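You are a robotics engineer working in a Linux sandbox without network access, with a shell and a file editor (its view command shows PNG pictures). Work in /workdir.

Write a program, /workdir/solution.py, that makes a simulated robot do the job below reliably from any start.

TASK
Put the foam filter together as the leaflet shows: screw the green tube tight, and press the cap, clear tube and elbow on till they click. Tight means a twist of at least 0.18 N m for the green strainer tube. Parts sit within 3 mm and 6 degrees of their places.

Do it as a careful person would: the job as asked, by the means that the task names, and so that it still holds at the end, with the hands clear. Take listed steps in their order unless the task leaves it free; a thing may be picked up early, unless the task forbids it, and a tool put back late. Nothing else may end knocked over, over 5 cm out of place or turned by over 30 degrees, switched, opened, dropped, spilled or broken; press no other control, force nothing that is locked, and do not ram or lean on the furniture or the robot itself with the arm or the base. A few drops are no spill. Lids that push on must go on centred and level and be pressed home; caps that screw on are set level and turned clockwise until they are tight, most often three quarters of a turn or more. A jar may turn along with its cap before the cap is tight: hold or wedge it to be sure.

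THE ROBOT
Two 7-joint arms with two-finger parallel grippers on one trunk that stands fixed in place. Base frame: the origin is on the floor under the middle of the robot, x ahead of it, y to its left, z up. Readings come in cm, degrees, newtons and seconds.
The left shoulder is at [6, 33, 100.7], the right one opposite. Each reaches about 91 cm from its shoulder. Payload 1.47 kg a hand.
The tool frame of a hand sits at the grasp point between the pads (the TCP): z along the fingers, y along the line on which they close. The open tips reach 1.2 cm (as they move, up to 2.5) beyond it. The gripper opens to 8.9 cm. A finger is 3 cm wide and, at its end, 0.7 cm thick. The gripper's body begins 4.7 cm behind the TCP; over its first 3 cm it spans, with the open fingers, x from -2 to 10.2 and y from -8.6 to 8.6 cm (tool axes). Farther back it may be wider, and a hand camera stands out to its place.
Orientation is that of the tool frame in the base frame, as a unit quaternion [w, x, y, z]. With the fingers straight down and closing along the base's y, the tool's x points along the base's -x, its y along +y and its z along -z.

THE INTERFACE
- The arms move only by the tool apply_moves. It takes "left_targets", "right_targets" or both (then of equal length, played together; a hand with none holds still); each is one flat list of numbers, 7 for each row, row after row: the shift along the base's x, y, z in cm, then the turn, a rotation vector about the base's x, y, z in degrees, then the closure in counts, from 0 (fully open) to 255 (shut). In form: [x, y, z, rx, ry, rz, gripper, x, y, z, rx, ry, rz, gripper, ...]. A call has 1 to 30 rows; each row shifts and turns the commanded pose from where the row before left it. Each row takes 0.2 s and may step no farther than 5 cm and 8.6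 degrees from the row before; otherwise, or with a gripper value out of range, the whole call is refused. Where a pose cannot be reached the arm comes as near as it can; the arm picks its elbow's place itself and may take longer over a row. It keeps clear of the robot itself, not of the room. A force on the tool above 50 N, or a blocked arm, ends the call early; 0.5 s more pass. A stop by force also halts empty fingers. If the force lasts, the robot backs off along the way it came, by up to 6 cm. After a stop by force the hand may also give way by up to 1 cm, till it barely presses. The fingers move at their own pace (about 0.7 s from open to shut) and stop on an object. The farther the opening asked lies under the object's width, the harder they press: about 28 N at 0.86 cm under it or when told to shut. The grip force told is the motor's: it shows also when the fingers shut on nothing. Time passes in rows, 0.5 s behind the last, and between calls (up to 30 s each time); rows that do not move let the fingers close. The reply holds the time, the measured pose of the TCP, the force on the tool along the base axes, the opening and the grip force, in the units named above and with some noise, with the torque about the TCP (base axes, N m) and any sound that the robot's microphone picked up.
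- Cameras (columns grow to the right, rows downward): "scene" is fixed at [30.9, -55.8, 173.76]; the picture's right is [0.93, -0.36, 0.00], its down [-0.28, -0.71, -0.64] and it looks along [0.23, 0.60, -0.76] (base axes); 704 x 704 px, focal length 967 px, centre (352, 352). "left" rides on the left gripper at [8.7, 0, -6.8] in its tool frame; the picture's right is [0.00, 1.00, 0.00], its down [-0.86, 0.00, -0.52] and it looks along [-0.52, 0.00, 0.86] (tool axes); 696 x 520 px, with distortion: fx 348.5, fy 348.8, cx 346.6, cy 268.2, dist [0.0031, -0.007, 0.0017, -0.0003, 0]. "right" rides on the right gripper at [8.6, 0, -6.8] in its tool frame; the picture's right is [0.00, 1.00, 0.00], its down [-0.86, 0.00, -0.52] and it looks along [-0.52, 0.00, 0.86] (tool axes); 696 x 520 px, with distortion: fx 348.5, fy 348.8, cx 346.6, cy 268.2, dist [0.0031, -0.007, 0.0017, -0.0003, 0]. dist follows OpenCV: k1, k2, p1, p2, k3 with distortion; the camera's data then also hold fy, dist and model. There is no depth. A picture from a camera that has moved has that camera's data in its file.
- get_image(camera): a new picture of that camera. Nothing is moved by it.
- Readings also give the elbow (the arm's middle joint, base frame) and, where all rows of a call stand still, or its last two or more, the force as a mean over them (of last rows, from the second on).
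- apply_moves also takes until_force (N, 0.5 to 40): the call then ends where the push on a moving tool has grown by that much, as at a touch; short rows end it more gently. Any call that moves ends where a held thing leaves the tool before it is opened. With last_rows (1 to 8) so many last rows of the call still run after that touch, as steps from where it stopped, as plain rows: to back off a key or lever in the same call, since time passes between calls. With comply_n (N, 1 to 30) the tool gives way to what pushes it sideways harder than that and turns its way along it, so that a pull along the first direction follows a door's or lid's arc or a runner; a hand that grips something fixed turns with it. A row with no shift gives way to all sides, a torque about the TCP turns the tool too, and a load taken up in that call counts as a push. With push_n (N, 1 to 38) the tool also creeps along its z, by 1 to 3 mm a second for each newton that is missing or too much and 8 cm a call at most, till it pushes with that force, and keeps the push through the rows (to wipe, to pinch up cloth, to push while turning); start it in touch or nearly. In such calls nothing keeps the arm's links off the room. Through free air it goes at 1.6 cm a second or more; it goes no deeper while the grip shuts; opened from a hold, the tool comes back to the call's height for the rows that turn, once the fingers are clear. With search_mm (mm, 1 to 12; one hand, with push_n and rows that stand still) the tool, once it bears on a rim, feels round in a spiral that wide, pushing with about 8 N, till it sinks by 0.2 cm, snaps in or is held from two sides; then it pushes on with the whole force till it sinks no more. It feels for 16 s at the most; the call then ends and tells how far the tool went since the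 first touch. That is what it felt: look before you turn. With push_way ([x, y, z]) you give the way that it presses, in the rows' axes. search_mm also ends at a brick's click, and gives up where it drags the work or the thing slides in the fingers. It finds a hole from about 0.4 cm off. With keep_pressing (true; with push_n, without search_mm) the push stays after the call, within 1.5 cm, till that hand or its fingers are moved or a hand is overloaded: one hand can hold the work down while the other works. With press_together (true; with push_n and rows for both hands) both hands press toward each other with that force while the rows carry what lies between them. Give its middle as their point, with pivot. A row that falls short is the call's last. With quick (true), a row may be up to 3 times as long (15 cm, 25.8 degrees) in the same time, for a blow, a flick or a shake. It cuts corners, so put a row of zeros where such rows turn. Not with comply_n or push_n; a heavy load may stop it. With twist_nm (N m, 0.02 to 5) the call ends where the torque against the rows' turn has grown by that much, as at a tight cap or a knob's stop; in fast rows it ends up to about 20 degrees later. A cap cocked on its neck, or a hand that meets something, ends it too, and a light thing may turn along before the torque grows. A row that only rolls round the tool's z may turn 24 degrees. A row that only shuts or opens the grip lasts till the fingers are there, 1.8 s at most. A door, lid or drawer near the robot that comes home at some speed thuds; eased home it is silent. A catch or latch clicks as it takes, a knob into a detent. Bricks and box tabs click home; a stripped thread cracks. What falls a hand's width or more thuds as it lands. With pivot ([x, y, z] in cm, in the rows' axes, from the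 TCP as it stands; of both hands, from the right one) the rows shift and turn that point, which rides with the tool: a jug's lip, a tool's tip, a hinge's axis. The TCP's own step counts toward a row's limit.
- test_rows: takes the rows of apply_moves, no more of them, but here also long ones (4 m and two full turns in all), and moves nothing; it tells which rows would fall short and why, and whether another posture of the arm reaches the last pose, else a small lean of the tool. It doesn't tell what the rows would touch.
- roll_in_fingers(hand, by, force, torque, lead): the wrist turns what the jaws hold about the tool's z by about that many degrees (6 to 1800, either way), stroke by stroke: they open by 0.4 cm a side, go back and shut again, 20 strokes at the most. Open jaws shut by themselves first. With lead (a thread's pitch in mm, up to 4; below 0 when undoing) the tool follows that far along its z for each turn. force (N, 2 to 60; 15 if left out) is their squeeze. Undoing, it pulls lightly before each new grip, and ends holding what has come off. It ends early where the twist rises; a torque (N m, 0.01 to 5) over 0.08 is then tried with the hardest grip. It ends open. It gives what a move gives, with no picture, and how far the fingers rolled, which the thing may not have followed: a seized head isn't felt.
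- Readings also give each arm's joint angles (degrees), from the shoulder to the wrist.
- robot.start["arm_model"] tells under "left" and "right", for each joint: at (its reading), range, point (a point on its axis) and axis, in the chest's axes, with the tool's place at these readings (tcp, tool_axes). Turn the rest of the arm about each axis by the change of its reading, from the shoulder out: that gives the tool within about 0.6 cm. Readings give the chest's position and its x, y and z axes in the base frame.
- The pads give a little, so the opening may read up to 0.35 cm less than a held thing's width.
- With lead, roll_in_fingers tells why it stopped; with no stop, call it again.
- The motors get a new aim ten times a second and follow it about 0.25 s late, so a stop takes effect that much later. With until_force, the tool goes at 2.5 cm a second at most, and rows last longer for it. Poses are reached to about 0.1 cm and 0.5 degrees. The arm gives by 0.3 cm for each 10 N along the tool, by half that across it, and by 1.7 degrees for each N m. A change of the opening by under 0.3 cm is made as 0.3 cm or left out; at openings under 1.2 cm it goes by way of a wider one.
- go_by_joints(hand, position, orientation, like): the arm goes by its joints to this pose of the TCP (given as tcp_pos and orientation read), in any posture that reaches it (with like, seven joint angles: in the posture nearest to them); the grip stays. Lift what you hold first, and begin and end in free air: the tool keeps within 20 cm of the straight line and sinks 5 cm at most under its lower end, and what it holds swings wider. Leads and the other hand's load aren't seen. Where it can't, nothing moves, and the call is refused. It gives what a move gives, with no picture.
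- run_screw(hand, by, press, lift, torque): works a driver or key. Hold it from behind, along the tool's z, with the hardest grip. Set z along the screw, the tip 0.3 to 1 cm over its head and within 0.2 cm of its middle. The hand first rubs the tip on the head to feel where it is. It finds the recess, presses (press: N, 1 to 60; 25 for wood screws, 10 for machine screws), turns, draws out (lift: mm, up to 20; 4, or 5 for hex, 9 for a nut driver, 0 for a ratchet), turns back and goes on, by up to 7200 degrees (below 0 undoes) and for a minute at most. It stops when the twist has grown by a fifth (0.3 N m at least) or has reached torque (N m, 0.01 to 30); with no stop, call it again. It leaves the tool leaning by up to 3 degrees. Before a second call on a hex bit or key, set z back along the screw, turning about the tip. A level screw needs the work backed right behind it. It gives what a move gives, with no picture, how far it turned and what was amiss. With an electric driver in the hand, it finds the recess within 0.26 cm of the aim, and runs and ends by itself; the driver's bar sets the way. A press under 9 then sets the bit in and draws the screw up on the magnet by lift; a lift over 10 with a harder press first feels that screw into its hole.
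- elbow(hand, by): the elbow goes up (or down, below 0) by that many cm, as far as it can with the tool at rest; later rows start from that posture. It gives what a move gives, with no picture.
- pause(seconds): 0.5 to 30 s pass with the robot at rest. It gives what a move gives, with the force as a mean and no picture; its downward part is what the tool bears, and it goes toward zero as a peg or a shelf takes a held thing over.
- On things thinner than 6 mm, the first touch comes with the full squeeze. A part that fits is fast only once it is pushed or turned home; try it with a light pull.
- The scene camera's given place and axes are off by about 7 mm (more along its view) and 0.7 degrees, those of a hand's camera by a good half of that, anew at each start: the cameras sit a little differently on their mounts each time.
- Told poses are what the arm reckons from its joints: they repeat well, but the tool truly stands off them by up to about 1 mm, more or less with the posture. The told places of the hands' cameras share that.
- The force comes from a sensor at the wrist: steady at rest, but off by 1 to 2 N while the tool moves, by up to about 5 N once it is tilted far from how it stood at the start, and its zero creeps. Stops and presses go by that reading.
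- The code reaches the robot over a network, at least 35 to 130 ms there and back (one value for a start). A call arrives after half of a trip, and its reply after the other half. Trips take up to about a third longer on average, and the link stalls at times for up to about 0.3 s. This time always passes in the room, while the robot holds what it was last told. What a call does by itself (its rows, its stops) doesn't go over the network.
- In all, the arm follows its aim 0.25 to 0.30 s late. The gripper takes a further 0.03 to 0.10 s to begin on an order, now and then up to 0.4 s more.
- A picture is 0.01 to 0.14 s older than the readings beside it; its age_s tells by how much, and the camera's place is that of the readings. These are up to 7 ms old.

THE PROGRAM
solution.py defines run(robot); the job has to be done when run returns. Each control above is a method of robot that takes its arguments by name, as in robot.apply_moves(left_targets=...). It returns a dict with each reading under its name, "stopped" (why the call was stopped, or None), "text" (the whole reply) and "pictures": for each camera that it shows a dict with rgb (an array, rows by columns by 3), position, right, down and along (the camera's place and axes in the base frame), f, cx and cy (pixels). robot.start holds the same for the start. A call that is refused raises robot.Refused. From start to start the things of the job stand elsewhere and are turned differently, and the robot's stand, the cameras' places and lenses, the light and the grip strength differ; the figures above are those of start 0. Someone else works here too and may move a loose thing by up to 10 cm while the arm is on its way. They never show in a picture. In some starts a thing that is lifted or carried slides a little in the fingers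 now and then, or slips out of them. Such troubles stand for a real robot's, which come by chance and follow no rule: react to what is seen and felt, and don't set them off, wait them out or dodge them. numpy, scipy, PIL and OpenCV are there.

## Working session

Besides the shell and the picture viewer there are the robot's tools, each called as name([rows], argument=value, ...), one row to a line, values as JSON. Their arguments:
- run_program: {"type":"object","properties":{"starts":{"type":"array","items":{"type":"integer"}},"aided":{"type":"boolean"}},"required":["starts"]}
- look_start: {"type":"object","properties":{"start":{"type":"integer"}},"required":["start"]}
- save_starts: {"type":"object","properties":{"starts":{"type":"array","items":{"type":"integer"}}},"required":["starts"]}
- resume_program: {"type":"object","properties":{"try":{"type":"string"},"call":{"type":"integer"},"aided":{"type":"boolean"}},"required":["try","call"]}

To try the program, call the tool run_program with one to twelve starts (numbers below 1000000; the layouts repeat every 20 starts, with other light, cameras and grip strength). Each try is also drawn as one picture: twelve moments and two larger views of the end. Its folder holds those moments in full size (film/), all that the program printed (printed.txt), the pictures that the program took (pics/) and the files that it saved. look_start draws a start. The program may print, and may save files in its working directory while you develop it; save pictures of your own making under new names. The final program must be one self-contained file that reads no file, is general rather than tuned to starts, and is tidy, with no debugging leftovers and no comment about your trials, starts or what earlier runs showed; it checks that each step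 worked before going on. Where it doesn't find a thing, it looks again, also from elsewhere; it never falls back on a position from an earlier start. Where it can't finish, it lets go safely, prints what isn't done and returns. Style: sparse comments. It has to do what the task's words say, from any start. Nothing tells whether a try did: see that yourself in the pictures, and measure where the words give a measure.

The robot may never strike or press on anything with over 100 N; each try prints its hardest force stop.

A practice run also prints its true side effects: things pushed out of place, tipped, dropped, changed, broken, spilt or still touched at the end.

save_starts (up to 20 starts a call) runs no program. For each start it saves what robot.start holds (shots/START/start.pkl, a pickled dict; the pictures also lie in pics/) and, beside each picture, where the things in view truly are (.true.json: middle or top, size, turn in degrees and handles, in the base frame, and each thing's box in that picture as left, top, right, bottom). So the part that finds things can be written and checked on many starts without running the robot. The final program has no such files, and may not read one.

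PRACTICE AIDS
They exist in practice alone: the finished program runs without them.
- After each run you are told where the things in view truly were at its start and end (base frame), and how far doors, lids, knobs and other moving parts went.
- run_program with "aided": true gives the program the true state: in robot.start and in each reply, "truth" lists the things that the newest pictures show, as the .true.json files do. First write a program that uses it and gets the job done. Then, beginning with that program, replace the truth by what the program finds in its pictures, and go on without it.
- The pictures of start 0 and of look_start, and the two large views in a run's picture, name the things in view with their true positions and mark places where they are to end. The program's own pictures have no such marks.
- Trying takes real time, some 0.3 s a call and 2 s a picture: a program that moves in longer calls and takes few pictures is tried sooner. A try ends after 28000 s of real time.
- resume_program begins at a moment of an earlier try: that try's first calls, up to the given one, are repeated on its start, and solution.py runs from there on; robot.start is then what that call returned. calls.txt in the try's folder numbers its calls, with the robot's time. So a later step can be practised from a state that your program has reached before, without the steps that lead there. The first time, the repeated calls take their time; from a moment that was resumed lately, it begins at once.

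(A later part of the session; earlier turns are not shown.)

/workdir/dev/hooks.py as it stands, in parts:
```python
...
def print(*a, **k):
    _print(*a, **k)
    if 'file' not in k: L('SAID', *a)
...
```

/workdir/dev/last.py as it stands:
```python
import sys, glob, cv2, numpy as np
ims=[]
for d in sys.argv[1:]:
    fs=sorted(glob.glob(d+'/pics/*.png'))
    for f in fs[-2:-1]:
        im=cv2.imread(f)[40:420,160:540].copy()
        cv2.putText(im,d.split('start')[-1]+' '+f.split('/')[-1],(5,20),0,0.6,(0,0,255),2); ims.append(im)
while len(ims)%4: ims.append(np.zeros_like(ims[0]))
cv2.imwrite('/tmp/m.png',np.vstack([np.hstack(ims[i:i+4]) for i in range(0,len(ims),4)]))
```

run_program(starts=[4832,91753,30614,777015,5096,62237,418,250359,13580,86701,9942,571123])

```text
start 4832: the program ran to its end; ended at 640 s after 453 calls; force stops 0; side effects: none; picture: runs/024_start4832/film.png
truly, at the start (base frame, cm): weighted filter foot middle [53.4, 10.2, 77.9], turned 153.0 degrees; ceramic bead cartridge middle [53.1, 37.5, 76.7], turned -88.0 degrees; coarse black foam ring middle [43.1, 26.7, 76.5], turned -88.0 degrees; medium blue foam ring middle [42.7, 37.1, 76.3], turned -88.0 degrees; fine yellow foam ring middle [53.5, 27.1, 76.2], turned -88.0 degrees; blue air stone middle [47.2, -21.9, 76.9], turned -88.0 degrees; green strainer tube middle [52.5, -16.3, 79.1], turned -88.0 degrees; black filter cap middle [41.0, -16.6, 76.6], turned -88.0 degrees; clear lift tube middle [52.8, -27.8, 78.4], turned -88.0 degrees; black outlet elbow middle [42.1, -28.1, 77.2], turned 2.0 degrees; foam tray middle [48.1, 32.1, 75.6], turned -88.0 degrees; fittings tray middle [46.7, -21.9, 75.7], turned -88.0 degrees; foam filter leaflet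 middle [76.0, 15.5, 88.3], turned -90.0 degrees
truly, at the end (base frame, cm): weighted filter foot middle [53.5, 10.2, 77.9], turned 144.0 degrees; ceramic bead cartridge middle [53.6, 10.1, 78.3], turned -127.0 degrees; medium blue foam ring middle [53.5, 10.2, 83.5], turned -123.0 degrees; fine yellow foam ring middle [53.5, 10.2, 85.2], turned -102.0 degrees; black filter cap middle [53.5, 10.2, 87.3], turned 38.0 degrees; black outlet elbow middle [54.1, 10.6, 94.3], turned 37.0 degrees; foam tray middle [48.1, 32.1, 75.6], turned -88.0 degrees; tare key middle [64.4, -36.5, 77.7], slid to -0.0 (shut 0.0, open 0.2); on/off key middle [65.3, -33.7, 77.7], slid to -0.0 (shut 0.0, open 0.2); fittings tray middle [46.7, -21.8, 75.7], turned -88.0 degrees; digital scale middle [72.1, -33.5, 76.9], turned -109.0 degrees; foam filter leaflet middle [76.0, 15.5, 88.3], turned -90.0 degrees; tape dispenser middle [76.9, 44.1, 77.7], turned -79.0 degrees
truly, parts that move: right near flap turns from 90 (shut) to 0 (open) degrees: 0.1 at the start, 0.1 to 0.1 on the way, 0.1 at the end; tare key slides from 0 (shut) to 2 (open) mm: -0 at the start, -0 to -0 on the way, -0 at the end; on/off key slides from 0 (shut) to 2 (open) mm: -0 at the start, -0 to -0 on the way, -0 at the end; right lower flap turns from 90 (shut) to 0 (open) degrees: 0 at the start, 0 to 0 on the way, 0 at the end; box near wall turns from 0 (shut) to 90 (open) degrees: -0 at the start, -0 to -0 on the way, -0 at the end
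The filter is put together.

start 91753: the program ran to its end; ended at 559 s after 413 calls; force stops 0; side effects: none; picture: runs/024_start91753/film.png
truly, at the start (base frame, cm): weighted filter foot middle [64.7, -1.7, 77.9], turned -117.0 degrees; ceramic bead cartridge middle [65.9, 28.4, 76.7], turned -84.0 degrees; coarse black foam ring middle [56.6, 17.0, 76.5], turned -84.0 degrees; medium blue foam ring middle [55.5, 27.4, 76.3], turned -84.0 degrees; fine yellow foam ring middle [66.9, 18.1, 76.2], turned -84.0 degrees; blue air stone middle [56.2, -25.2, 76.9], turned -87.0 degrees; green strainer tube middle [61.4, -19.5, 79.1], turned -87.0 degrees; black filter cap middle [49.9, -20.0, 76.6], turned -87.0 degrees; clear lift tube middle [61.9, -30.9, 78.4], turned -87.0 degrees; black outlet elbow middle [51.2, -31.4, 77.2], turned 3.0 degrees; fittings tray middle [55.7, -25.2, 75.7], turned -87.0 degrees; foam tray middle [61.2, 22.7, 75.6], turned -84.0 degrees
truly, at the end (base frame, cm): weighted filter foot middle [64.8, -1.7, 77.9], turned -118.0 degrees; ceramic bead cartridge middle [64.8, -1.7, 78.3], turned -112.0 degrees; coarse black foam ring middle [64.8, -1.7, 81.5], turned -105.0 degrees; medium blue foam ring middle [64.8, -1.7, 83.5], turned -108.0 degrees; fine yellow foam ring middle [64.9, -1.6, 85.2], turned -108.0 degrees; blue air stone middle [64.8, -1.7, 84.7], turned -76.0 degrees; green strainer tube middle [64.8, -1.7, 83.3], turned -82.0 degrees; black filter cap middle [64.8, -1.7, 87.3], turned 28.0 degrees; clear lift tube middle [64.8, -1.7, 90.5], turned -61.0 degrees; fittings tray middle [55.7, -25.2, 75.7], turned -87.0 degrees; foam tray middle [61.2, 22.7, 75.6], turned -84.0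 degrees; tare key middle [74.4, -41.5, 77.7], slid to -0.0 (shut 0.0, open 0.2); on/off key middle [75.3, -38.7, 77.7], slid to -0.0 (shut 0.0, open 0.2); twisted tape scrap middle [71.5, 46.8, 75.3], turned -112.0 degrees; digital scale middle [82.1, -38.5, 76.9], turned -109.0 degrees
truly, parts that move: on/off key slides from 0 (shut) to 2 (open) mm: -0 at the start, -0 to -0 on the way, -0 at the end; tare key slides from 0 (shut) to 2 (open) mm: -0 at the start, -0 to -0 on the way, -0 at the end
The filter is put together.

start 30614: the program ran to its end; ended at 627 s after 430 calls; force stops 0; side effects: none; picture: runs/024_start30614/film.png
truly, at the start (base frame, cm): weighted filter foot middle [50.4, -4.2, 77.9], turned 125.0 degrees; ceramic bead cartridge middle [51.0, 25.5, 76.7], turned -87.0 degrees; coarse black foam ring middle [41.2, 14.5, 76.5], turned -87.0 degrees; medium blue foam ring middle [40.7, 24.9, 76.3], turned -87.0 degrees; fine yellow foam ring middle [51.6, 15.1, 76.2], turned -87.0 degrees; blue air stone middle [46.5, -30.4, 76.9], turned -91.0 degrees; green strainer tube middle [52.1, -25.0, 79.1], turned -91.0 degrees; black filter cap middle [40.6, -24.8, 76.6], turned -91.0 degrees; clear lift tube middle [51.9, -36.5, 78.4], turned -91.0 degrees; black outlet elbow middle [41.1, -36.3, 77.2], turned -1.0 degrees; foam tray middle [46.1, 20.0, 75.6], turned -87.0 degrees; fittings tray middle [46.0, -30.4, 75.7], turned -91.0 degrees; on/off key middle [65.3, -43.7, 77.7], slid to -0.0 (shut 0.0, open 0.2); tare key middle [64.4, -46.5, 77.7], slid to -0.0 (shut 0.0, open 0.2); digital scale middle [72.1, -43.5, 76.9], turned -109.0 degrees; polythene bag middle [85.4, -26.4, 78.2]
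truly, at the end (base frame, cm): weighted filter foot middle [50.4, -4.2, 77.9], turned 124.0 degrees; ceramic bead cartridge middle [50.4, -4.2, 78.3], turned -98.0 degrees; coarse black foam ring middle [50.4, -4.1, 81.5], turned -91.0 degrees; medium blue foam ring middle [50.4, -4.1, 83.5], turned -113.0 degrees; fine yellow foam ring middle [50.4, -4.1, 85.2], turned -104.0 degrees; blue air stone middle [50.4, -4.2, 84.7], turned -63.0 degrees; green strainer tube middle [50.4, -4.2, 83.3], turned -100.0 degrees; black filter cap middle [50.4, -4.2, 87.3], turned 37.0 degrees; clear lift tube middle [50.4, -4.2, 90.5], turned -34.0 degrees; fittings tray middle [46.1, -30.4, 75.7], turned -91.0 degrees; on/off key middle [65.3, -43.7, 77.7], slid to -0.0 (shut 0.0, open 0.2); tape strip middle [72.8, 33.3, 80.1], turned -79.0 degrees; twisted tape scrap middle [61.5, 41.8, 75.3], turned -112.0 degrees; foam tray middle [46.1, 20.0, 75.6], turned -87.0 degrees; tare key middle [64.4, -46.5, 77.7], slid to -0.0 (shut 0.0, open 0.2); digital scale middle [72.1, -43.5, 76.9], turned -109.0 degrees
truly, parts that move: on/off key slides from 0 (shut) to 2 (open) mm: -0 at the start, -0 to -0 on the way, -0 at the end; tare key slides from 0 (shut) to 2 (open) mm: -0 at the start, -0 to -0 on the way, -0 at the end; tape roll turns from 0 (shut) to 360 (open) degrees: 0 at the start, 0 to 0 on the way, 0 at the end
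The filter is put together.

start 777015: the program ran to its end; ended at 567 s after 405 calls; force stops 0; side effects: none; picture: runs/024_start777015/film.png
truly, at the start (base frame, cm): weighted filter foot middle [65.0, 0.3, 77.9], turned -25.0 degrees; ceramic bead cartridge middle [67.8, 35.2, 76.7], turned -100.0 degrees; coarse black foam ring middle [55.7, 26.8, 76.5], turned -100.0 degrees; medium blue foam ring middle [57.6, 37.0, 76.3], turned -100.0 degrees; fine yellow foam ring middle [66.0, 24.9, 76.2], turned -100.0 degrees; blue air stone middle [57.3, -23.7, 76.9], turned -89.0 degrees; green strainer tube middle [62.7, -18.1, 79.1], turned -89.0 degrees; black filter cap middle [51.2, -18.3, 76.6], turned -89.0 degrees; clear lift tube middle [62.9, -29.6, 78.4], turned -89.0 degrees; black outlet elbow middle [52.1, -29.8, 77.2], turned 1.0 degrees; fittings tray middle [56.8, -23.7, 75.7], turned -89.0 degrees; foam tray middle [61.8, 31.0, 75.6], turned -100.0 degrees
truly, at the end (base frame, cm): weighted filter foot middle [65.1, 0.3, 77.9], turned -26.0 degrees; ceramic bead cartridge middle [65.0, 0.3, 78.3], turned -131.0 degrees; coarse black foam ring middle [65.1, 0.3, 81.5], turned -129.0 degrees; medium blue foam ring middle [65.0, 0.3, 83.5], turned -133.0 degrees; fine yellow foam ring middle [65.0, 0.3, 85.2], turned -124.0 degrees; blue air stone middle [65.0, 0.2, 84.7], turned -78.0 degrees; green strainer tube middle [65.1, 0.3, 83.3], turned -82.0 degrees; black filter cap middle [65.1, 0.3, 87.3], turned 28.0 degrees; clear lift tube middle [65.1, 0.3, 90.5], turned -63.0 degrees; black outlet elbow middle [65.7, 0.6, 94.3], turned 29.0 degrees; foam tray middle [61.8, 31.0, 75.6], turned -100.0 degrees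; fittings tray middle [56.8, -23.6, 75.7], turned -89.0 degrees; tare key middle [74.4, -36.5, 77.7], slid to -0.0 (shut 0.0, open 0.2); on/off key middle [75.3, -33.7, 77.7], slid to -0.0 (shut 0.0, open 0.2); twisted tape scrap middle [71.5, 51.8, 75.3], turned -112.0 degrees; tape strip middle [82.8, 43.3, 80.1], turned -79.0 degrees
truly, parts that move: tare key slides from 0 (shut) to 2 (open) mm: -0 at the start, -0 to -0 on the way, -0 at the end; on/off key slides from 0 (shut) to 2 (open) mm: -0 at the start, -0 to -0 on the way, -0 at the end; tape roll turns from 0 (shut) to 360 (open) degrees: 0 at the start, 0 to 0 on the way, 0 at the end
The filter is put together.

start 5096: the program ran to its end; ended at 581 s after 412 calls; force stops 0; side effects: none; picture: runs/024_start5096/film.png
truly, at the start (base frame, cm): weighted filter foot middle [52.5, 4.6, 77.9], turned 136.0 degrees; ceramic bead cartridge middle [52.6, 31.3, 76.7], turned -97.0 degrees; coarse black foam ring middle [40.9, 22.3, 76.5], turned -97.0 degrees; medium blue foam ring middle [42.2, 32.6, 76.3], turned -97.0 degrees; fine yellow foam ring middle [51.3, 20.9, 76.2], turned -97.0 degrees; blue air stone middle [46.8, -23.5, 76.9], turned -88.0 degrees; green strainer tube middle [52.1, -17.9, 79.1], turned -88.0 degrees; black filter cap middle [40.6, -18.2, 76.6], turned -88.0 degrees; clear lift tube middle [52.5, -29.4, 78.4], turned -88.0 degrees; black outlet elbow middle [41.7, -29.7, 77.2], turned 2.0 degrees; foam tray middle [46.8, 26.8, 75.6], turned -97.0 degrees; fittings tray middle [46.3, -23.5, 75.7], turned -88.0 degrees; foam filter leaflet middle [76.0, 15.5, 88.3], turned -90.0 degrees; on/off key middle [65.3, -33.7, 77.7], slid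 to -0.0 (shut 0.0, open 0.2); tare key middle [64.4, -36.5, 77.7], slid to -0.0 (shut 0.0, open 0.2)
truly, at the end (base frame, cm): weighted filter foot middle [52.6, 4.5, 77.9], turned 140.0 degrees; ceramic bead cartridge middle [52.6, 4.5, 78.3], turned -133.0 degrees; coarse black foam ring middle [52.5, 4.6, 81.5], turned -106.0 degrees; medium blue foam ring middle [52.6, 4.6, 83.5], turned -132.0 degrees; fine yellow foam ring middle [52.6, 4.6, 85.2], turned -106.0 degrees; blue air stone middle [52.6, 4.5, 84.7], turned -56.0 degrees; green strainer tube middle [52.6, 4.5, 83.3], turned -72.0 degrees; black filter cap middle [52.6, 4.5, 87.3], turned 39.0 degrees; clear lift tube middle [52.6, 4.5, 90.5], turned -65.0 degrees; black outlet elbow middle [53.1, 5.0, 94.3], turned 40.0 degrees; tare key middle [64.4, -36.5, 77.7], slid to -0.0 (shut 0.0, open 0.2); on/off key middle [65.3, -33.7, 77.7], slid to -0.0 (shut 0.0, open 0.2); foam tray middle [46.8, 26.8, 75.6], turned -97.0 degrees; fittings tray middle [46.3, -23.6, 75.7], turned -88.0 degrees; digital scale middle [72.1, -33.5, 76.9], turned -109.0 degrees; foam filter leaflet middle [76.0, 15.5, 88.3], turned -90.0 degrees
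truly, parts that move: on/off key slides from 0 (shut) to 2 (open) mm: -0 at the start, -0 to -0 on the way, -0 at the end; tare key slides from 0 (shut) to 2 (open) mm: -0 at the start, -0 to -0 on the way, -0 at the end; right near flap turns from 90 (shut) to 0 (open) degrees: 0.1 at the start, 0.1 to 0.1 on the way, 0.1 at the end; right lower flap turns from 90 (shut) to 0 (open) degrees: 0 at the start, 0 to 0 on the way, 0 at the end
The filter is put together.

start 62237: the program ran to its end; ended at 651 s after 435 calls; force stops 0; side effects: none; picture: runs/024_start62237/film.png
truly, at the start (base frame, cm): weighted filter foot middle [70.2, 9.3, 77.9], turned 126.0 degrees; ceramic bead cartridge middle [71.0, 35.7, 76.7], turned -88.0 degrees; coarse black foam ring middle [61.0, 24.9, 76.5], turned -88.0 degrees; medium blue foam ring middle [60.6, 35.2, 76.3], turned -88.0 degrees; fine yellow foam ring middle [71.4, 25.3, 76.2], turned -88.0 degrees; blue air stone middle [61.1, -19.7, 76.9], turned -90.0 degrees; green strainer tube middle [66.6, -14.3, 79.1], turned -90.0 degrees; black filter cap middle [55.1, -14.2, 76.6], turned -90.0 degrees; clear lift tube middle [66.6, -25.8, 78.4], turned -90.0 degrees; black outlet elbow middle [55.8, -25.7, 77.2], turned 0.0 degrees; fittings tray middle [60.6, -19.7, 75.7], turned -90.0 degrees; foam tray middle [66.0, 30.3, 75.6], turned -88.0 degrees
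truly, at the end (base frame, cm): weighted filter foot middle [70.3, 9.2, 77.9], turned 123.0 degrees; ceramic bead cartridge middle [70.3, 9.2, 78.3], turned -115.0 degrees; coarse black foam ring middle [70.3, 9.3, 81.5], turned -93.0 degrees; medium blue foam ring middle [70.3, 9.3, 83.5], turned -105.0 degrees; fine yellow foam ring middle [70.2, 9.3, 85.2], turned -99.0 degrees; black filter cap middle [70.3, 9.2, 87.3], turned 27.0 degrees; clear lift tube middle [70.3, 9.2, 90.5], turned -66.0 degrees; black outlet elbow middle [70.9, 9.5, 94.3], turned 27.0 degrees; foam tray middle [66.0, 30.3, 75.6], turned -88.0 degrees; fittings tray middle [60.6, -19.9, 75.7], turned -90.0 degrees; tare key middle [79.4, -36.5, 77.7], slid to -0.0 (shut 0.0, open 0.2); on/off key middle [80.3, -33.7, 77.7], slid to -0.0 (shut 0.0, open 0.2); twisted tape scrap middle [76.5, 51.8, 75.3], turned -112.0 degrees
truly, parts that move: tare key slides from 0 (shut) to 2 (open) mm: -0 at the start, -0 to -0 on the way, -0 at the end; on/off key slides from 0 (shut) to 2 (open) mm: -0 at the start, -0 to -0 on the way, -0 at the end; right near flap turns from 90 (shut) to 0 (open) degrees: 0.1 at the start, 0.1 to 0.1 on the way, 0.1 at the end; tape roll turns from 0 (shut) to 360 (open) degrees: 0 at the start, 0 to 0 on the way, 0 at the end
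The filter is put together.

start 418: the program ran to its end; ended at 623 s after 446 calls; force stops 0; side effects: none; picture: runs/024_start418/film.png
truly, at the start (base frame, cm): weighted filter foot middle [54.4, 10.9, 77.9], turned 104.0 degrees; ceramic bead cartridge middle [57.3, 39.5, 76.7], turned -96.0 degrees; coarse black foam ring middle [45.8, 30.2, 76.5], turned -96.0 degrees; medium blue foam ring middle [46.9, 40.6, 76.3], turned -96.0 degrees; fine yellow foam ring middle [56.2, 29.1, 76.2], turned -96.0 degrees; blue air stone middle [46.3, -21.3, 76.9], turned -92.0 degrees; green strainer tube middle [52.0, -16.1, 79.1], turned -92.0 degrees; black filter cap middle [40.5, -15.6, 76.6], turned -92.0 degrees; clear lift tube middle [51.5, -27.6, 78.4], turned -92.0 degrees; black outlet elbow middle [40.8, -27.1, 77.2], turned -2.0 degrees; fittings tray middle [45.8, -21.3, 75.7], turned -92.0 degrees; foam tray middle [51.6, 34.9, 75.6], turned -96.0 degrees; foam filter leaflet middle [75.4, 21.5, 88.3], turned -90.0 degrees
truly, at the end (base frame, cm): weighted filter foot middle [54.5, 10.7, 77.9], turned 94.0 degrees; ceramic bead cartridge middle [54.5, 10.7, 78.3], turned -138.0 degrees; fine yellow foam ring middle [54.5, 10.7, 85.2], turned -119.0 degrees; black filter cap middle [54.5, 10.7, 87.3], turned 26.0 degrees; clear lift tube middle [54.5, 10.7, 90.5], turned -36.0 degrees; black outlet elbow middle [55.1, 11.0, 94.3], turned 25.0 degrees; foam tray middle [51.6, 34.9, 75.6], turned -96.0 degrees; tare key middle [64.4, -31.5, 77.7], slid to -0.0 (shut 0.0, open 0.2); on/off key middle [65.3, -28.7, 77.7], slid to -0.0 (shut 0.0, open 0.2); fittings tray middle [45.8, -21.3, 75.7], turned -92.0 degrees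; foam filter leaflet middle [75.4, 21.5, 88.3], turned -90.0 degrees; digital scale middle [72.1, -28.5, 76.9], turned -109.0 degrees; right near flap middle [77.0, 58.6, 95.0], turned to 0.1 degrees (shut 90.0, open 0.0); twisted tape scrap middle [61.5, 56.8, 75.3], turned -112.0 degrees; right lower flap middle [81.6, 58.6, 94.7], turned to 0.0 degrees (shut 90.0, open 0.0); tape dispenser middle [76.9, 49.1, 77.7], turned -79.0 degrees
truly, parts that move: right near flap turns from 90 (shut) to 0 (open) degrees: 0.1 at the start, 0.1 to 0.1 on the way, 0.1 at the end; right lower flap turns from 90 (shut) to 0 (open) degrees: 0 at the start, 0 to 0 on the way, 0 at the end; tare key slides from 0 (shut) to 2 (open) mm: -0 at the start, -0 to -0 on the way, -0 at the end; on/off key slides from 0 (shut) to 2 (open) mm: -0 at the start, -0 to -0 on the way, -0 at the end
The filter is put together.

start 250359: the program ran to its end; ended at 604 s after 411 calls; force stops 0; side effects: none; picture: runs/024_start250359/film.png
truly, at the start (base frame, cm): weighted filter foot middle [70.9, 0.5, 77.9], turned 3.0 degrees; ceramic bead cartridge middle [71.3, 31.9, 76.7], turned -90.0 degrees; coarse black foam ring middle [60.9, 21.4, 76.5], turned -90.0 degrees; medium blue foam ring middle [60.9, 31.8, 76.3], turned -90.0 degrees; fine yellow foam ring middle [71.3, 21.5, 76.2], turned -90.0 degrees; blue air stone middle [66.0, -19.0, 76.9], turned -92.0 degrees; green strainer tube middle [71.6, -13.7, 79.1], turned -92.0 degrees; black filter cap middle [60.2, -13.3, 76.6], turned -92.0 degrees; clear lift tube middle [71.3, -25.2, 78.4], turned -92.0 degrees; black outlet elbow middle [60.5, -24.8, 77.2], turned -2.0 degrees; fittings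 tray middle [65.5, -19.0, 75.7], turned -92.0 degrees
truly, at the end (base frame, cm): weighted filter foot middle [70.9, 0.6, 77.9], turned 3.0 degrees; ceramic bead cartridge middle [70.9, 0.5, 78.3], turned -115.0 degrees; coarse black foam ring middle [70.8, 0.6, 81.5], turned -105.0 degrees; medium blue foam ring middle [70.9, 0.6, 83.5], turned -116.0 degrees; fine yellow foam ring middle [70.8, 0.6, 85.2], turned -105.0 degrees; blue air stone middle [70.8, 0.6, 84.7], turned -78.0 degrees; green strainer tube middle [70.9, 0.6, 83.3], turned -87.0 degrees; black filter cap middle [70.9, 0.6, 87.3], turned 29.0 degrees; clear lift tube middle [70.9, 0.6, 90.5], turned -72.0 degrees; black outlet elbow middle [71.5, 0.9, 94.3], turned 29.0 degrees; foam tray middle [66.1, 26.7, 75.6], turned -90.0 degrees; fittings tray middle [65.5, -19.0, 75.7], turned -92.0 degrees; tare key middle [84.4, -36.5, 77.7], slid to -0.0 (shut 0.0, open 0.2); on/off key middle [85.3, -33.7, 77.7], slid to -0.0 (shut 0.0, open 0.2)
truly, parts that move: tare key slides from 0 (shut) to 2 (open) mm: -0 at the start, -0 to -0 on the way, -0 at the end; on/off key slides from 0 (shut) to 2 (open) mm: -0 at the start, -0 to -0 on the way, -0 at the end; right near flap turns from 90 (shut) to 0 (open) degrees: 0.1 at the start, 0.1 to 0.1 on the way, 0.1 at the end
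The filter is put together.

start 13580: the program ran to its end; ended at 628 s after 438 calls; force stops 0; side effects: none; picture: runs/024_start13580/film.png
truly, at the start (base frame, cm): weighted filter foot middle [70.4, 18.5, 77.9], turned 20.0 degrees; ceramic bead cartridge middle [70.1, 44.1, 76.7], turned -88.0 degrees; coarse black foam ring middle [60.1, 33.2, 76.5], turned -88.0 degrees; medium blue foam ring middle [59.7, 43.6, 76.3], turned -88.0 degrees; fine yellow foam ring middle [70.5, 33.7, 76.2], turned -88.0 degrees; blue air stone middle [66.8, -12.1, 76.9], turned -88.0 degrees; green strainer tube middle [72.1, -6.4, 79.1], turned -88.0 degrees; black filter cap middle [60.6, -6.8, 76.6], turned -88.0 degrees; clear lift tube middle [72.6, -17.9, 78.4], turned -88.0 degrees; black outlet elbow middle [61.8, -18.3, 77.2], turned 2.0 degrees; foam tray middle [65.1, 38.7, 75.6], turned -88.0 degrees; fittings tray middle [66.3, -12.1, 75.7], turned -88.0 degrees
truly, at the end (base frame, cm): weighted filter foot middle [70.2, 18.5, 77.9], turned 8.0 degrees; ceramic bead cartridge middle [70.3, 18.4, 78.3], turned -121.0 degrees; coarse black foam ring middle [70.2, 18.5, 81.5], turned -84.0 degrees; medium blue foam ring middle [70.2, 18.4, 83.5], turned -111.0 degrees; fine yellow foam ring middle [70.3, 18.5, 85.2], turned -94.0 degrees; black filter cap middle [70.2, 18.5, 87.3], turned 36.0 degrees; clear lift tube middle [70.2, 18.5, 90.5], turned -62.0 degrees; black outlet elbow middle [70.8, 18.9, 94.3], turned 34.0 degrees; foam tray middle [65.1, 38.7, 75.6], turned -88.0 degrees; fittings tray middle [66.3, -12.1, 75.7], turned -88.0 degrees
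truly, parts that move: tare key slides from 0 (shut) to 2 (open) mm: -0 at the start, -0 to -0 on the way, -0 at the end; tape roll turns from 0 (shut) to 360 (open) degrees: 0 at the start, 0 to 0 on the way, 0 at the end; on/off key slides from 0 (shut) to 2 (open) mm: -0 at the start, -0 to -0 on the way, -0 at the end
The filter is put together.

start 86701: the program ran to its end; ended at 592 s after 428 calls; force stops 0; side effects: none; picture: runs/024_start86701/film.png
truly, at the start (base frame, cm): weighted filter foot middle [59.8, 5.7, 77.9], turned 152.0 degrees; ceramic bead cartridge middle [59.3, 35.9, 76.7], turned -76.0 degrees; coarse black foam ring middle [51.7, 23.3, 76.5], turned -76.0 degrees; medium blue foam ring middle [49.2, 33.4, 76.3], turned -76.0 degrees; fine yellow foam ring middle [61.8, 25.8, 76.2], turned -76.0 degrees; blue air stone middle [51.1, -19.4, 76.9], turned -88.0 degrees; green strainer tube middle [56.4, -13.7, 79.1], turned -88.0 degrees; black filter cap middle [44.9, -14.2, 76.6], turned -88.0 degrees; clear lift tube middle [56.8, -25.2, 78.4], turned -88.0 degrees; black outlet elbow middle [46.0, -25.6, 77.2], turned 2.0 degrees; fittings tray middle [50.6, -19.5, 75.7], turned -88.0 degrees; foam tray middle [55.5, 29.6, 75.6], turned -76.0 degrees; on/off key middle [70.3, -33.7, 77.7], slid to -0.0 (shut 0.0, open 0.2); tare key middle [69.4, -36.5, 77.7], slid to -0.0 (shut 0.0, open 0.2)
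truly, at the end (base frame, cm): weighted filter foot middle [60.1, 5.9, 77.9], turned 154.0 degrees; ceramic bead cartridge middle [60.0, 5.9, 78.3], turned -103.0 degrees; coarse black foam ring middle [60.1, 5.9, 81.5], turned -81.0 degrees; medium blue foam ring middle [60.1, 5.9, 83.5], turned -104.0 degrees; fine yellow foam ring middle [60.0, 5.9, 85.2], turned -99.0 degrees; blue air stone middle [60.0, 6.0, 84.7], turned -61.0 degrees; green strainer tube middle [60.1, 5.9, 83.3], turned -133.0 degrees; black filter cap middle [60.1, 5.9, 87.3], turned 36.0 degrees; clear lift tube middle [60.1, 5.9, 90.5], turned -61.0 degrees; black outlet elbow middle [60.6, 6.3, 94.3], turned 36.0 degrees; foam tray middle [55.5, 29.6, 75.6], turned -76.0 degrees; fittings tray middle [50.6, -19.4, 75.7], turned -88.0 degrees; tare key middle [69.4, -36.5, 77.7], slid to -0.0 (shut 0.0, open 0.2); on/off key middle [70.3, -33.7, 77.7], slid to -0.0 (shut 0.0, open 0.2); digital scale middle [77.1, -33.5, 76.9], turned -109.0 degrees; foam filter leaflet middle [81.0, 15.5, 88.3], turned -90.0 degrees
truly, parts that move: on/off key slides from 0 (shut) to 2 (open) mm: -0 at the start, -0 to -0 on the way, -0 at the end; tare key slides from 0 (shut) to 2 (open) mm: -0 at the start, -0 to -0 on the way, -0 at the end; tape roll turns from 0 (shut) to 360 (open) degrees: 0 at the start, 0 to 0 on the way, 0 at the end
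The filter is put together.

start 9942: the program ran to its end; ended at 636 s after 437 calls; force stops 0; side effects: none; picture: runs/024_start9942/film.png
truly, at the start (base frame, cm): weighted filter foot middle [76.5, -0.4, 77.9], turned -106.0 degrees; ceramic bead cartridge middle [75.6, 32.6, 76.7], turned -87.0 degrees; coarse black foam ring middle [65.7, 21.7, 76.5], turned -87.0 degrees; medium blue foam ring middle [65.2, 32.1, 76.3], turned -87.0 degrees; fine yellow foam ring middle [76.1, 22.2, 76.2], turned -87.0 degrees; blue air stone middle [67.2, -25.1, 76.9], turned -91.0 degrees; green strainer tube middle [72.8, -19.7, 79.1], turned -91.0 degrees; black filter cap middle [61.3, -19.5, 76.6], turned -91.0 degrees; clear lift tube middle [72.6, -31.2, 78.4], turned -91.0 degrees; black outlet elbow middle [61.8, -31.0, 77.2], turned -1.0 degrees; foam tray middle [70.7, 27.2, 75.6], turned -87.0 degrees; fittings tray middle [66.7, -25.1, 75.7], turned -91.0 degrees
truly, at the end (base frame, cm): weighted filter foot middle [76.3, -0.3, 77.9], turned -125.0 degrees; ceramic bead cartridge middle [76.3, -0.4, 78.3], turned -131.0 degrees; coarse black foam ring middle [76.2, -0.3, 81.5], turned -103.0 degrees; medium blue foam ring middle [76.3, -0.2, 83.5], turned -104.0 degrees; fine yellow foam ring middle [76.3, -0.3, 85.2], turned -106.0 degrees; blue air stone middle [76.3, -0.3, 84.7], turned -69.0 degrees; green strainer tube middle [76.3, -0.3, 83.3], turned -104.0 degrees; black filter cap middle [76.3, -0.3, 87.3], turned 25.0 degrees; clear lift tube middle [76.3, -0.3, 90.5], turned -68.0 degrees; black outlet elbow middle [76.9, 0.0, 94.3], turned 25.0 degrees; fittings tray middle [66.7, -25.1, 75.7], turned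 -91.0 degrees; foam tray middle [70.7, 27.2, 75.6], turned -87.0 degrees; tare key middle [84.4, -36.5, 77.7], slid to -0.0 (shut 0.0, open 0.2); on/off key middle [85.3, -33.7, 77.7], slid to -0.0 (shut 0.0, open 0.2)
truly, parts that move: tare key slides from 0 (shut) to 2 (open) mm: -0 at the start, -0 to -0 on the way, -0 at the end; on/off key slides from 0 (shut) to 2 (open) mm: -0 at the start, -0 to -0 on the way, -0 at the end; right near flap turns from 90 (shut) to 0 (open) degrees: 0.1 at the start, 0.1 to 0.1 on the way, 0.1 at the end; tape roll turns from 0 (shut) to 360 (open) degrees: 0 at the start, 0 to 0 on the way, 0 at the end
The filter is put together.

start 571123: the program ran to its end; ended at 623 s after 445 calls; force stops 0; side effects: none; picture: runs/024_start571123/film.png
truly, at the start (base frame, cm): weighted filter foot middle [55.6, 15.2, 77.9], turned 127.0 degrees; ceramic bead cartridge middle [56.9, 43.5, 76.7], turned -88.0 degrees; coarse black foam ring middle [46.9, 32.7, 76.5], turned -88.0 degrees; medium blue foam ring middle [46.5, 43.1, 76.3], turned -88.0 degrees; fine yellow foam ring middle [57.3, 33.1, 76.2], turned -88.0 degrees; blue air stone middle [52.3, -15.1, 76.9], turned -90.0 degrees; green strainer tube middle [57.8, -9.7, 79.1], turned -90.0 degrees; black filter cap middle [46.3, -9.6, 76.6], turned -90.0 degrees; clear lift tube middle [57.8, -21.2, 78.4], turned -90.0 degrees; black outlet elbow middle [47.0, -21.1, 77.2], turned 0.0 degrees; foam tray middle [51.9, 38.1, 75.6], turned -88.0 degrees; fittings tray middle [51.8, -15.1, 75.7], turned -90.0 degrees; on/off key middle [70.3, -23.7, 77.7], slid to -0.0 (shut 0.0, open 0.2); tare key middle [69.4, -26.5, 77.7], slid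 to -0.0 (shut 0.0, open 0.2); foam filter leaflet middle [79.1, 26.5, 88.3], turned -87.0 degrees
truly, at the end (base frame, cm): weighted filter foot middle [55.3, 15.2, 77.9], turned 122.0 degrees; ceramic bead cartridge middle [55.3, 15.2, 78.3], turned -127.0 degrees; coarse black foam ring middle [55.4, 15.2, 81.5], turned -95.0 degrees; medium blue foam ring middle [55.4, 15.1, 83.5], turned -120.0 degrees; fine yellow foam ring middle [55.4, 15.1, 85.2], turned -102.0 degrees; black filter cap middle [55.3, 15.2, 87.3], turned 30.0 degrees; clear lift tube middle [55.3, 15.2, 90.5], turned -59.0 degrees; black outlet elbow middle [55.9, 15.5, 94.3], turned 30.0 degrees; foam tray middle [51.9, 38.1, 75.6], turned -88.0 degrees; tare key middle [69.4, -26.5, 77.7], slid to -0.0 (shut 0.0, open 0.2); on/off key middle [70.3, -23.7, 77.7], slid to -0.0 (shut 0.0, open 0.2); fittings tray middle [51.8, -15.2, 75.7], turned -90.0 degrees; foam filter leaflet middle [79.1, 26.5, 88.3], turned -87.0 degrees; digital scale middle [77.1, -23.5, 76.9], turned -108.0 degrees; tape strip middle [77.8, 53.3, 80.1], turned -79.0 degrees; plastic scoop middle [68.5, -64.1, 77.1], turned 90.0 degrees
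truly, parts that move: on/off key slides from 0 (shut) to 2 (open) mm: -0 at the start, -0 to -0 on the way, -0 at the end; tare key slides from 0 (shut) to 2 (open) mm: -0 at the start, -0 to -0 on the way, -0 at the end; tape roll turns from 0 (shut) to 360 (open) degrees: 0 at the start, 0 to 0 on the way, 0 at the end
The filter is put together.
```

```bash
cd /workdir && md5sum solution.py old/v1.py && for d in runs/024_*; do echo $d $(cat $d/printed.txt) $(grep -c get_image $d/calls.txt); done; python dev/last.py runs/024_*
```

```text
febbfe86e905211943689d6304dfb4d7  solution.py
febbfe86e905211943689d6304dfb4d7  old/v1.py
runs/024_start13580 The filter is put together. 83
runs/024_start250359 The filter is put together. 79
runs/024_start30614 The filter is put together. 83
runs/024_start418 The filter is put together. 79
runs/024_start4832 The filter is put together. 79
runs/024_start5096 The filter is put together. 79
runs/024_start571123 The filter is put together. 79
runs/024_start62237 The filter is put together. 83
runs/024_start777015 The filter is put together. 79
runs/024_start86701 The filter is put together. 83
runs/024_start91753 The filter is put together. 79
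runs/024_start9942 The filter is put together. 83
```

View /tmp/m.png

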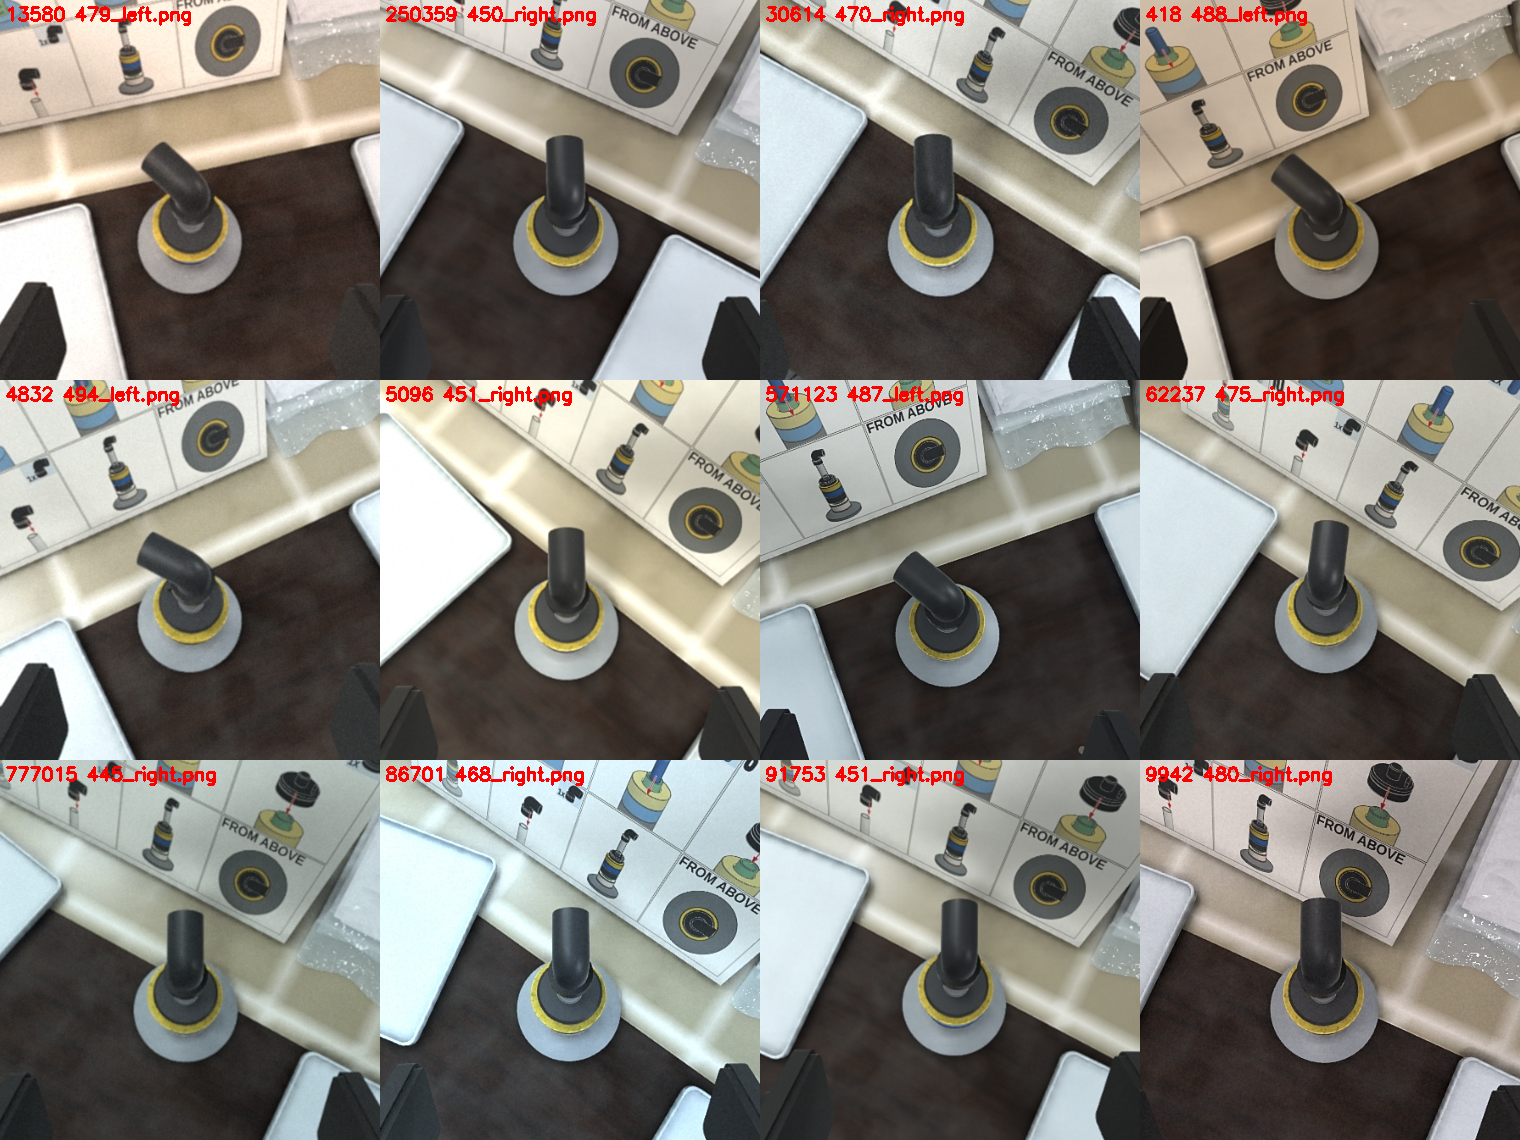

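```bash
cd /workdir && cat > dev/seq.py <<'E'
import sys, glob, json, numpy as np
for d in sys.argv[1:]:
    L=[l.split() for l in open(d+'/calls.txt') if l.strip() and l.split()[0].isdigit()]
    pics=[int(l[0]) for l in L if l[-1]=='get_image']
    print(d.split('start')[-1].rjust(7), len(pics), ' '.join(str(b-a) for a,b in zip(pics,pics[1:])))
E
python dev/seq.py runs/024_* runs/021_*; python - <<'E'
import glob,cv2,numpy as np
fs=sorted(glob.glob('/workdir/runs/024_start9942/pics/*.png'))[3:]
print(len(fs))
ims=[]
for f in fs:
    im=cv2.resize(cv2.imread(f)[60:500,128:568],(150,150),interpolation=cv2.INTER_AREA); cv2.putText(im,f.split('/')[-1][:5],(2,12),0,.45,(0,0,255)); ims.append(im)
while len(ims)%11: ims.append(np.zeros_like(ims[0]))
cv2.imwrite('/tmp/m.png',np.vstack([np.hstack(ims[i:i+11]) for i in range(0,len(ims),11)]))
E
```

```text
  13580 83 1 3 4 5 4 5 2 6 3 2 8 2 2 2 6 3 2 8 2 82 2 3 2 3 3 3 2 6 3 2 9 2 3 2 6 3 2 9 2 3 2 6 2 2 11 2 4 2 6 3 2 7 2 4 2 6 3 2 8 2 9 2 16 2 6 2 6 3 3 11 2 13 2 5 2 6 3 2 12 2 19 2
 250359 79 1 3 4 6 4 5 2 6 3 2 8 2 5 2 6 2 2 8 2 79 2 5 2 6 2 2 9 2 3 2 6 3 2 10 2 4 2 6 2 2 10 2 5 2 6 2 2 7 2 3 2 6 2 2 8 2 9 2 15 2 3 2 6 3 2 8 2 14 2 4 2 6 3 2 8 2 16 2
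  30614 83 1 3 5 6 5 5 2 6 4 2 9 2 4 2 3 4 2 2 6 3 2 11 2 77 2 5 2 6 2 2 10 2 3 2 6 3 2 9 2 3 2 6 2 2 11 2 5 2 6 3 2 7 2 3 2 6 2 2 8 2 9 3 14 2 3 2 6 3 2 12 2 14 2 3 2 6 3 2 8 2 15 2
    418 79 1 3 4 5 5 4 2 6 3 2 8 2 6 2 6 2 2 15 2 81 2 3 2 6 2 2 10 2 3 2 6 3 2 11 2 3 2 6 2 2 11 2 6 2 6 3 2 11 2 5 3 6 3 2 13 2 9 2 13 2 4 2 6 3 2 11 2 13 2 6 2 6 3 2 16 2 17 2
   4832 79 1 4 5 5 5 5 2 6 3 2 8 2 4 2 6 2 2 11 2 88 2 3 2 6 2 2 9 2 3 2 6 3 2 12 3 3 2 7 2 2 9 2 5 2 6 3 2 11 2 6 2 6 3 2 11 2 9 2 13 2 5 2 6 3 2 16 2 13 2 5 2 6 3 2 15 2 19 2
   5096 79 1 4 5 5 5 6 2 6 3 2 8 2 4 2 6 2 2 9 2 75 2 5 2 6 2 2 14 2 3 2 6 3 2 9 2 3 2 6 2 2 9 2 6 2 6 3 2 7 2 3 2 6 2 2 8 2 10 2 15 2 3 2 6 3 2 8 2 14 2 3 2 6 3 2 8 2 14 2
 571123 79 1 3 4 6 5 6 2 6 3 2 8 2 2 2 6 3 2 11 2 85 2 3 2 6 2 2 10 2 3 2 6 3 2 10 2 3 2 6 2 2 12 2 5 2 6 3 2 10 2 5 2 6 2 2 12 2 9 2 14 2 4 2 6 3 2 16 2 15 2 5 2 6 3 2 12 2 18 2
  62237 83 1 3 4 5 4 5 2 6 3 2 8 2 5 2 3 3 2 2 6 3 2 11 2 85 2 3 2 6 2 2 9 2 3 2 6 3 2 9 2 3 2 6 2 2 10 2 5 2 6 3 3 7 2 4 2 6 3 2 8 2 14 2 13 2 5 2 6 3 2 9 2 12 2 3 2 6 3 2 8 2 17 2
 777015 79 1 3 4 5 5 5 2 6 3 2 8 2 5 2 6 2 2 9 2 77 2 5 2 6 3 2 9 2 3 2 6 3 2 9 2 4 2 6 3 2 10 2 5 2 6 2 2 7 2 3 2 6 2 2 8 2 9 2 13 2 3 2 6 3 2 8 2 13 2 3 2 6 3 2 8 2 14 2
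  86701 83 1 4 5 5 5 4 2 6 3 2 8 2 6 2 3 3 3 2 6 3 2 9 2 77 2 6 2 6 2 3 9 2 3 2 6 3 2 9 2 3 2 6 2 2 9 2 5 2 6 3 2 7 2 3 2 6 2 2 8 2 10 2 15 2 3 2 6 3 2 8 2 15 2 3 2 6 3 2 12 2 15 2
  91753 79 1 4 4 5 4 5 2 6 3 2 8 2 5 2 6 2 2 11 2 77 2 6 2 6 2 2 10 2 4 2 6 3 2 9 2 3 2 6 2 2 10 2 5 2 6 2 2 7 2 3 2 6 2 2 8 2 10 2 13 2 3 2 6 3 2 9 2 14 2 4 2 6 3 2 8 2 16 2
   9942 83 1 3 4 5 4 5 2 6 3 2 8 2 6 2 6 2 2 8 2 93 2 5 2 6 2 2 9 2 3 2 6 3 2 9 2 4 2 3 3 3 3 6 3 2 10 2 5 2 6 4 2 7 2 3 2 6 2 2 8 2 9 2 14 2 4 2 6 3 2 8 2 14 2 3 2 6 3 2 8 2 15 2
    201 79 1 4 5 5 5 4 2 6 3 2 8 2 6 2 6 2 2 8 2 78 3 5 2 6 2 2 10 2 3 2 6 3 2 9 2 3 2 6 2 2 10 2 6 2 6 3 2 7 2 3 2 6 2 2 11 2 9 2 14 2 4 2 6 3 2 8 2 15 2 3 2 6 3 2 12 2 14 2
    202 79 1 3 4 5 4 5 2 6 3 2 8 2 6 2 6 2 2 8 2 91 2 6 2 6 2 2 9 2 3 2 6 3 2 9 2 3 2 6 2 2 10 2 5 2 6 3 2 7 2 3 2 6 2 2 8 2 9 2 15 2 3 2 6 3 2 12 2 15 2 3 2 6 3 2 8 2 17 2
    203 79 1 3 4 6 5 6 2 6 3 2 8 2 2 2 6 3 2 11 2 86 2 3 2 6 2 2 10 2 3 2 6 3 2 9 2 3 2 6 2 2 9 2 5 2 6 3 2 10 2 5 2 6 3 2 11 2 11 2 13 2 3 2 6 3 2 16 2 13 2 4 2 6 3 2 12 2 18 2
    204 79 1 3 4 5 4 5 2 6 3 2 8 2 4 2 6 2 2 8 2 102 2 5 2 6 2 2 10 2 3 2 6 3 2 9 2 4 2 6 2 2 9 2 5 2 6 2 2 7 2 3 2 6 2 2 8 2 9 2 14 2 3 2 6 3 2 8 2 15 2 3 2 6 3 2 8 2 15 2
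    205 81 1 3 4 5 4 5 2 6 3 2 8 2 6 2 6 3 2 12 2 94 2 3 2 6 2 2 10 2 4 2 6 3 2 9 2 2 2 8 2 6 2 2 10 2 5 3 6 3 3 11 2 5 2 6 3 2 12 2 9 2 14 2 4 2 6 4 2 11 2 16 2 4 2 6 4 2 11 2 22 2
    206 79 1 3 4 5 4 5 2 6 3 2 8 2 6 2 6 3 2 8 2 76 2 5 2 7 2 2 9 2 4 2 6 3 2 10 2 3 2 6 2 2 9 2 5 2 6 3 2 7 2 3 2 6 3 2 9 2 10 2 15 2 3 2 6 3 2 12 2 14 2 3 2 6 3 2 8 2 15 2
    207 79 1 4 5 6 4 6 2 6 3 2 8 2 2 2 6 2 2 9 2 82 2 2 2 6 2 2 10 2 3 2 6 3 2 10 2 3 2 6 2 2 10 2 3 2 6 3 2 7 2 3 2 6 3 2 8 2 9 2 14 2 4 2 6 3 2 12 2 14 2 5 2 6 3 2 13 2 18 2
    209 79 1 3 5 5 4 5 2 6 3 2 8 2 4 2 6 2 2 8 2 78 2 5 2 6 2 2 9 2 3 2 6 3 2 10 2 3 2 6 2 2 9 2 5 2 6 3 2 7 2 3 2 6 2 2 8 2 11 2 14 2 3 2 6 3 2 8 2 14 2 3 2 6 3 2 12 3 16 2
    210 83 1 3 5 6 5 5 2 6 3 2 8 2 4 2 6 2 2 8 2 77 2 6 2 3 4 3 3 6 2 2 11 2 3 2 6 3 2 10 2 3 2 6 2 2 9 2 5 2 6 3 2 7 2 3 2 6 3 2 9 2 10 2 15 2 4 2 6 3 2 9 2 13 2 3 2 6 3 2 8 2 15 2
    211 79 1 3 4 5 4 6 2 6 3 2 8 2 3 2 6 3 2 11 2 83 2 3 2 6 2 2 9 2 3 2 6 3 2 10 2 3 2 6 2 2 9 2 4 2 6 3 2 7 2 4 2 6 3 2 8 2 9 2 13 2 4 2 6 3 2 12 2 13 2 5 2 6 3 3 12 2 17 2
83
```

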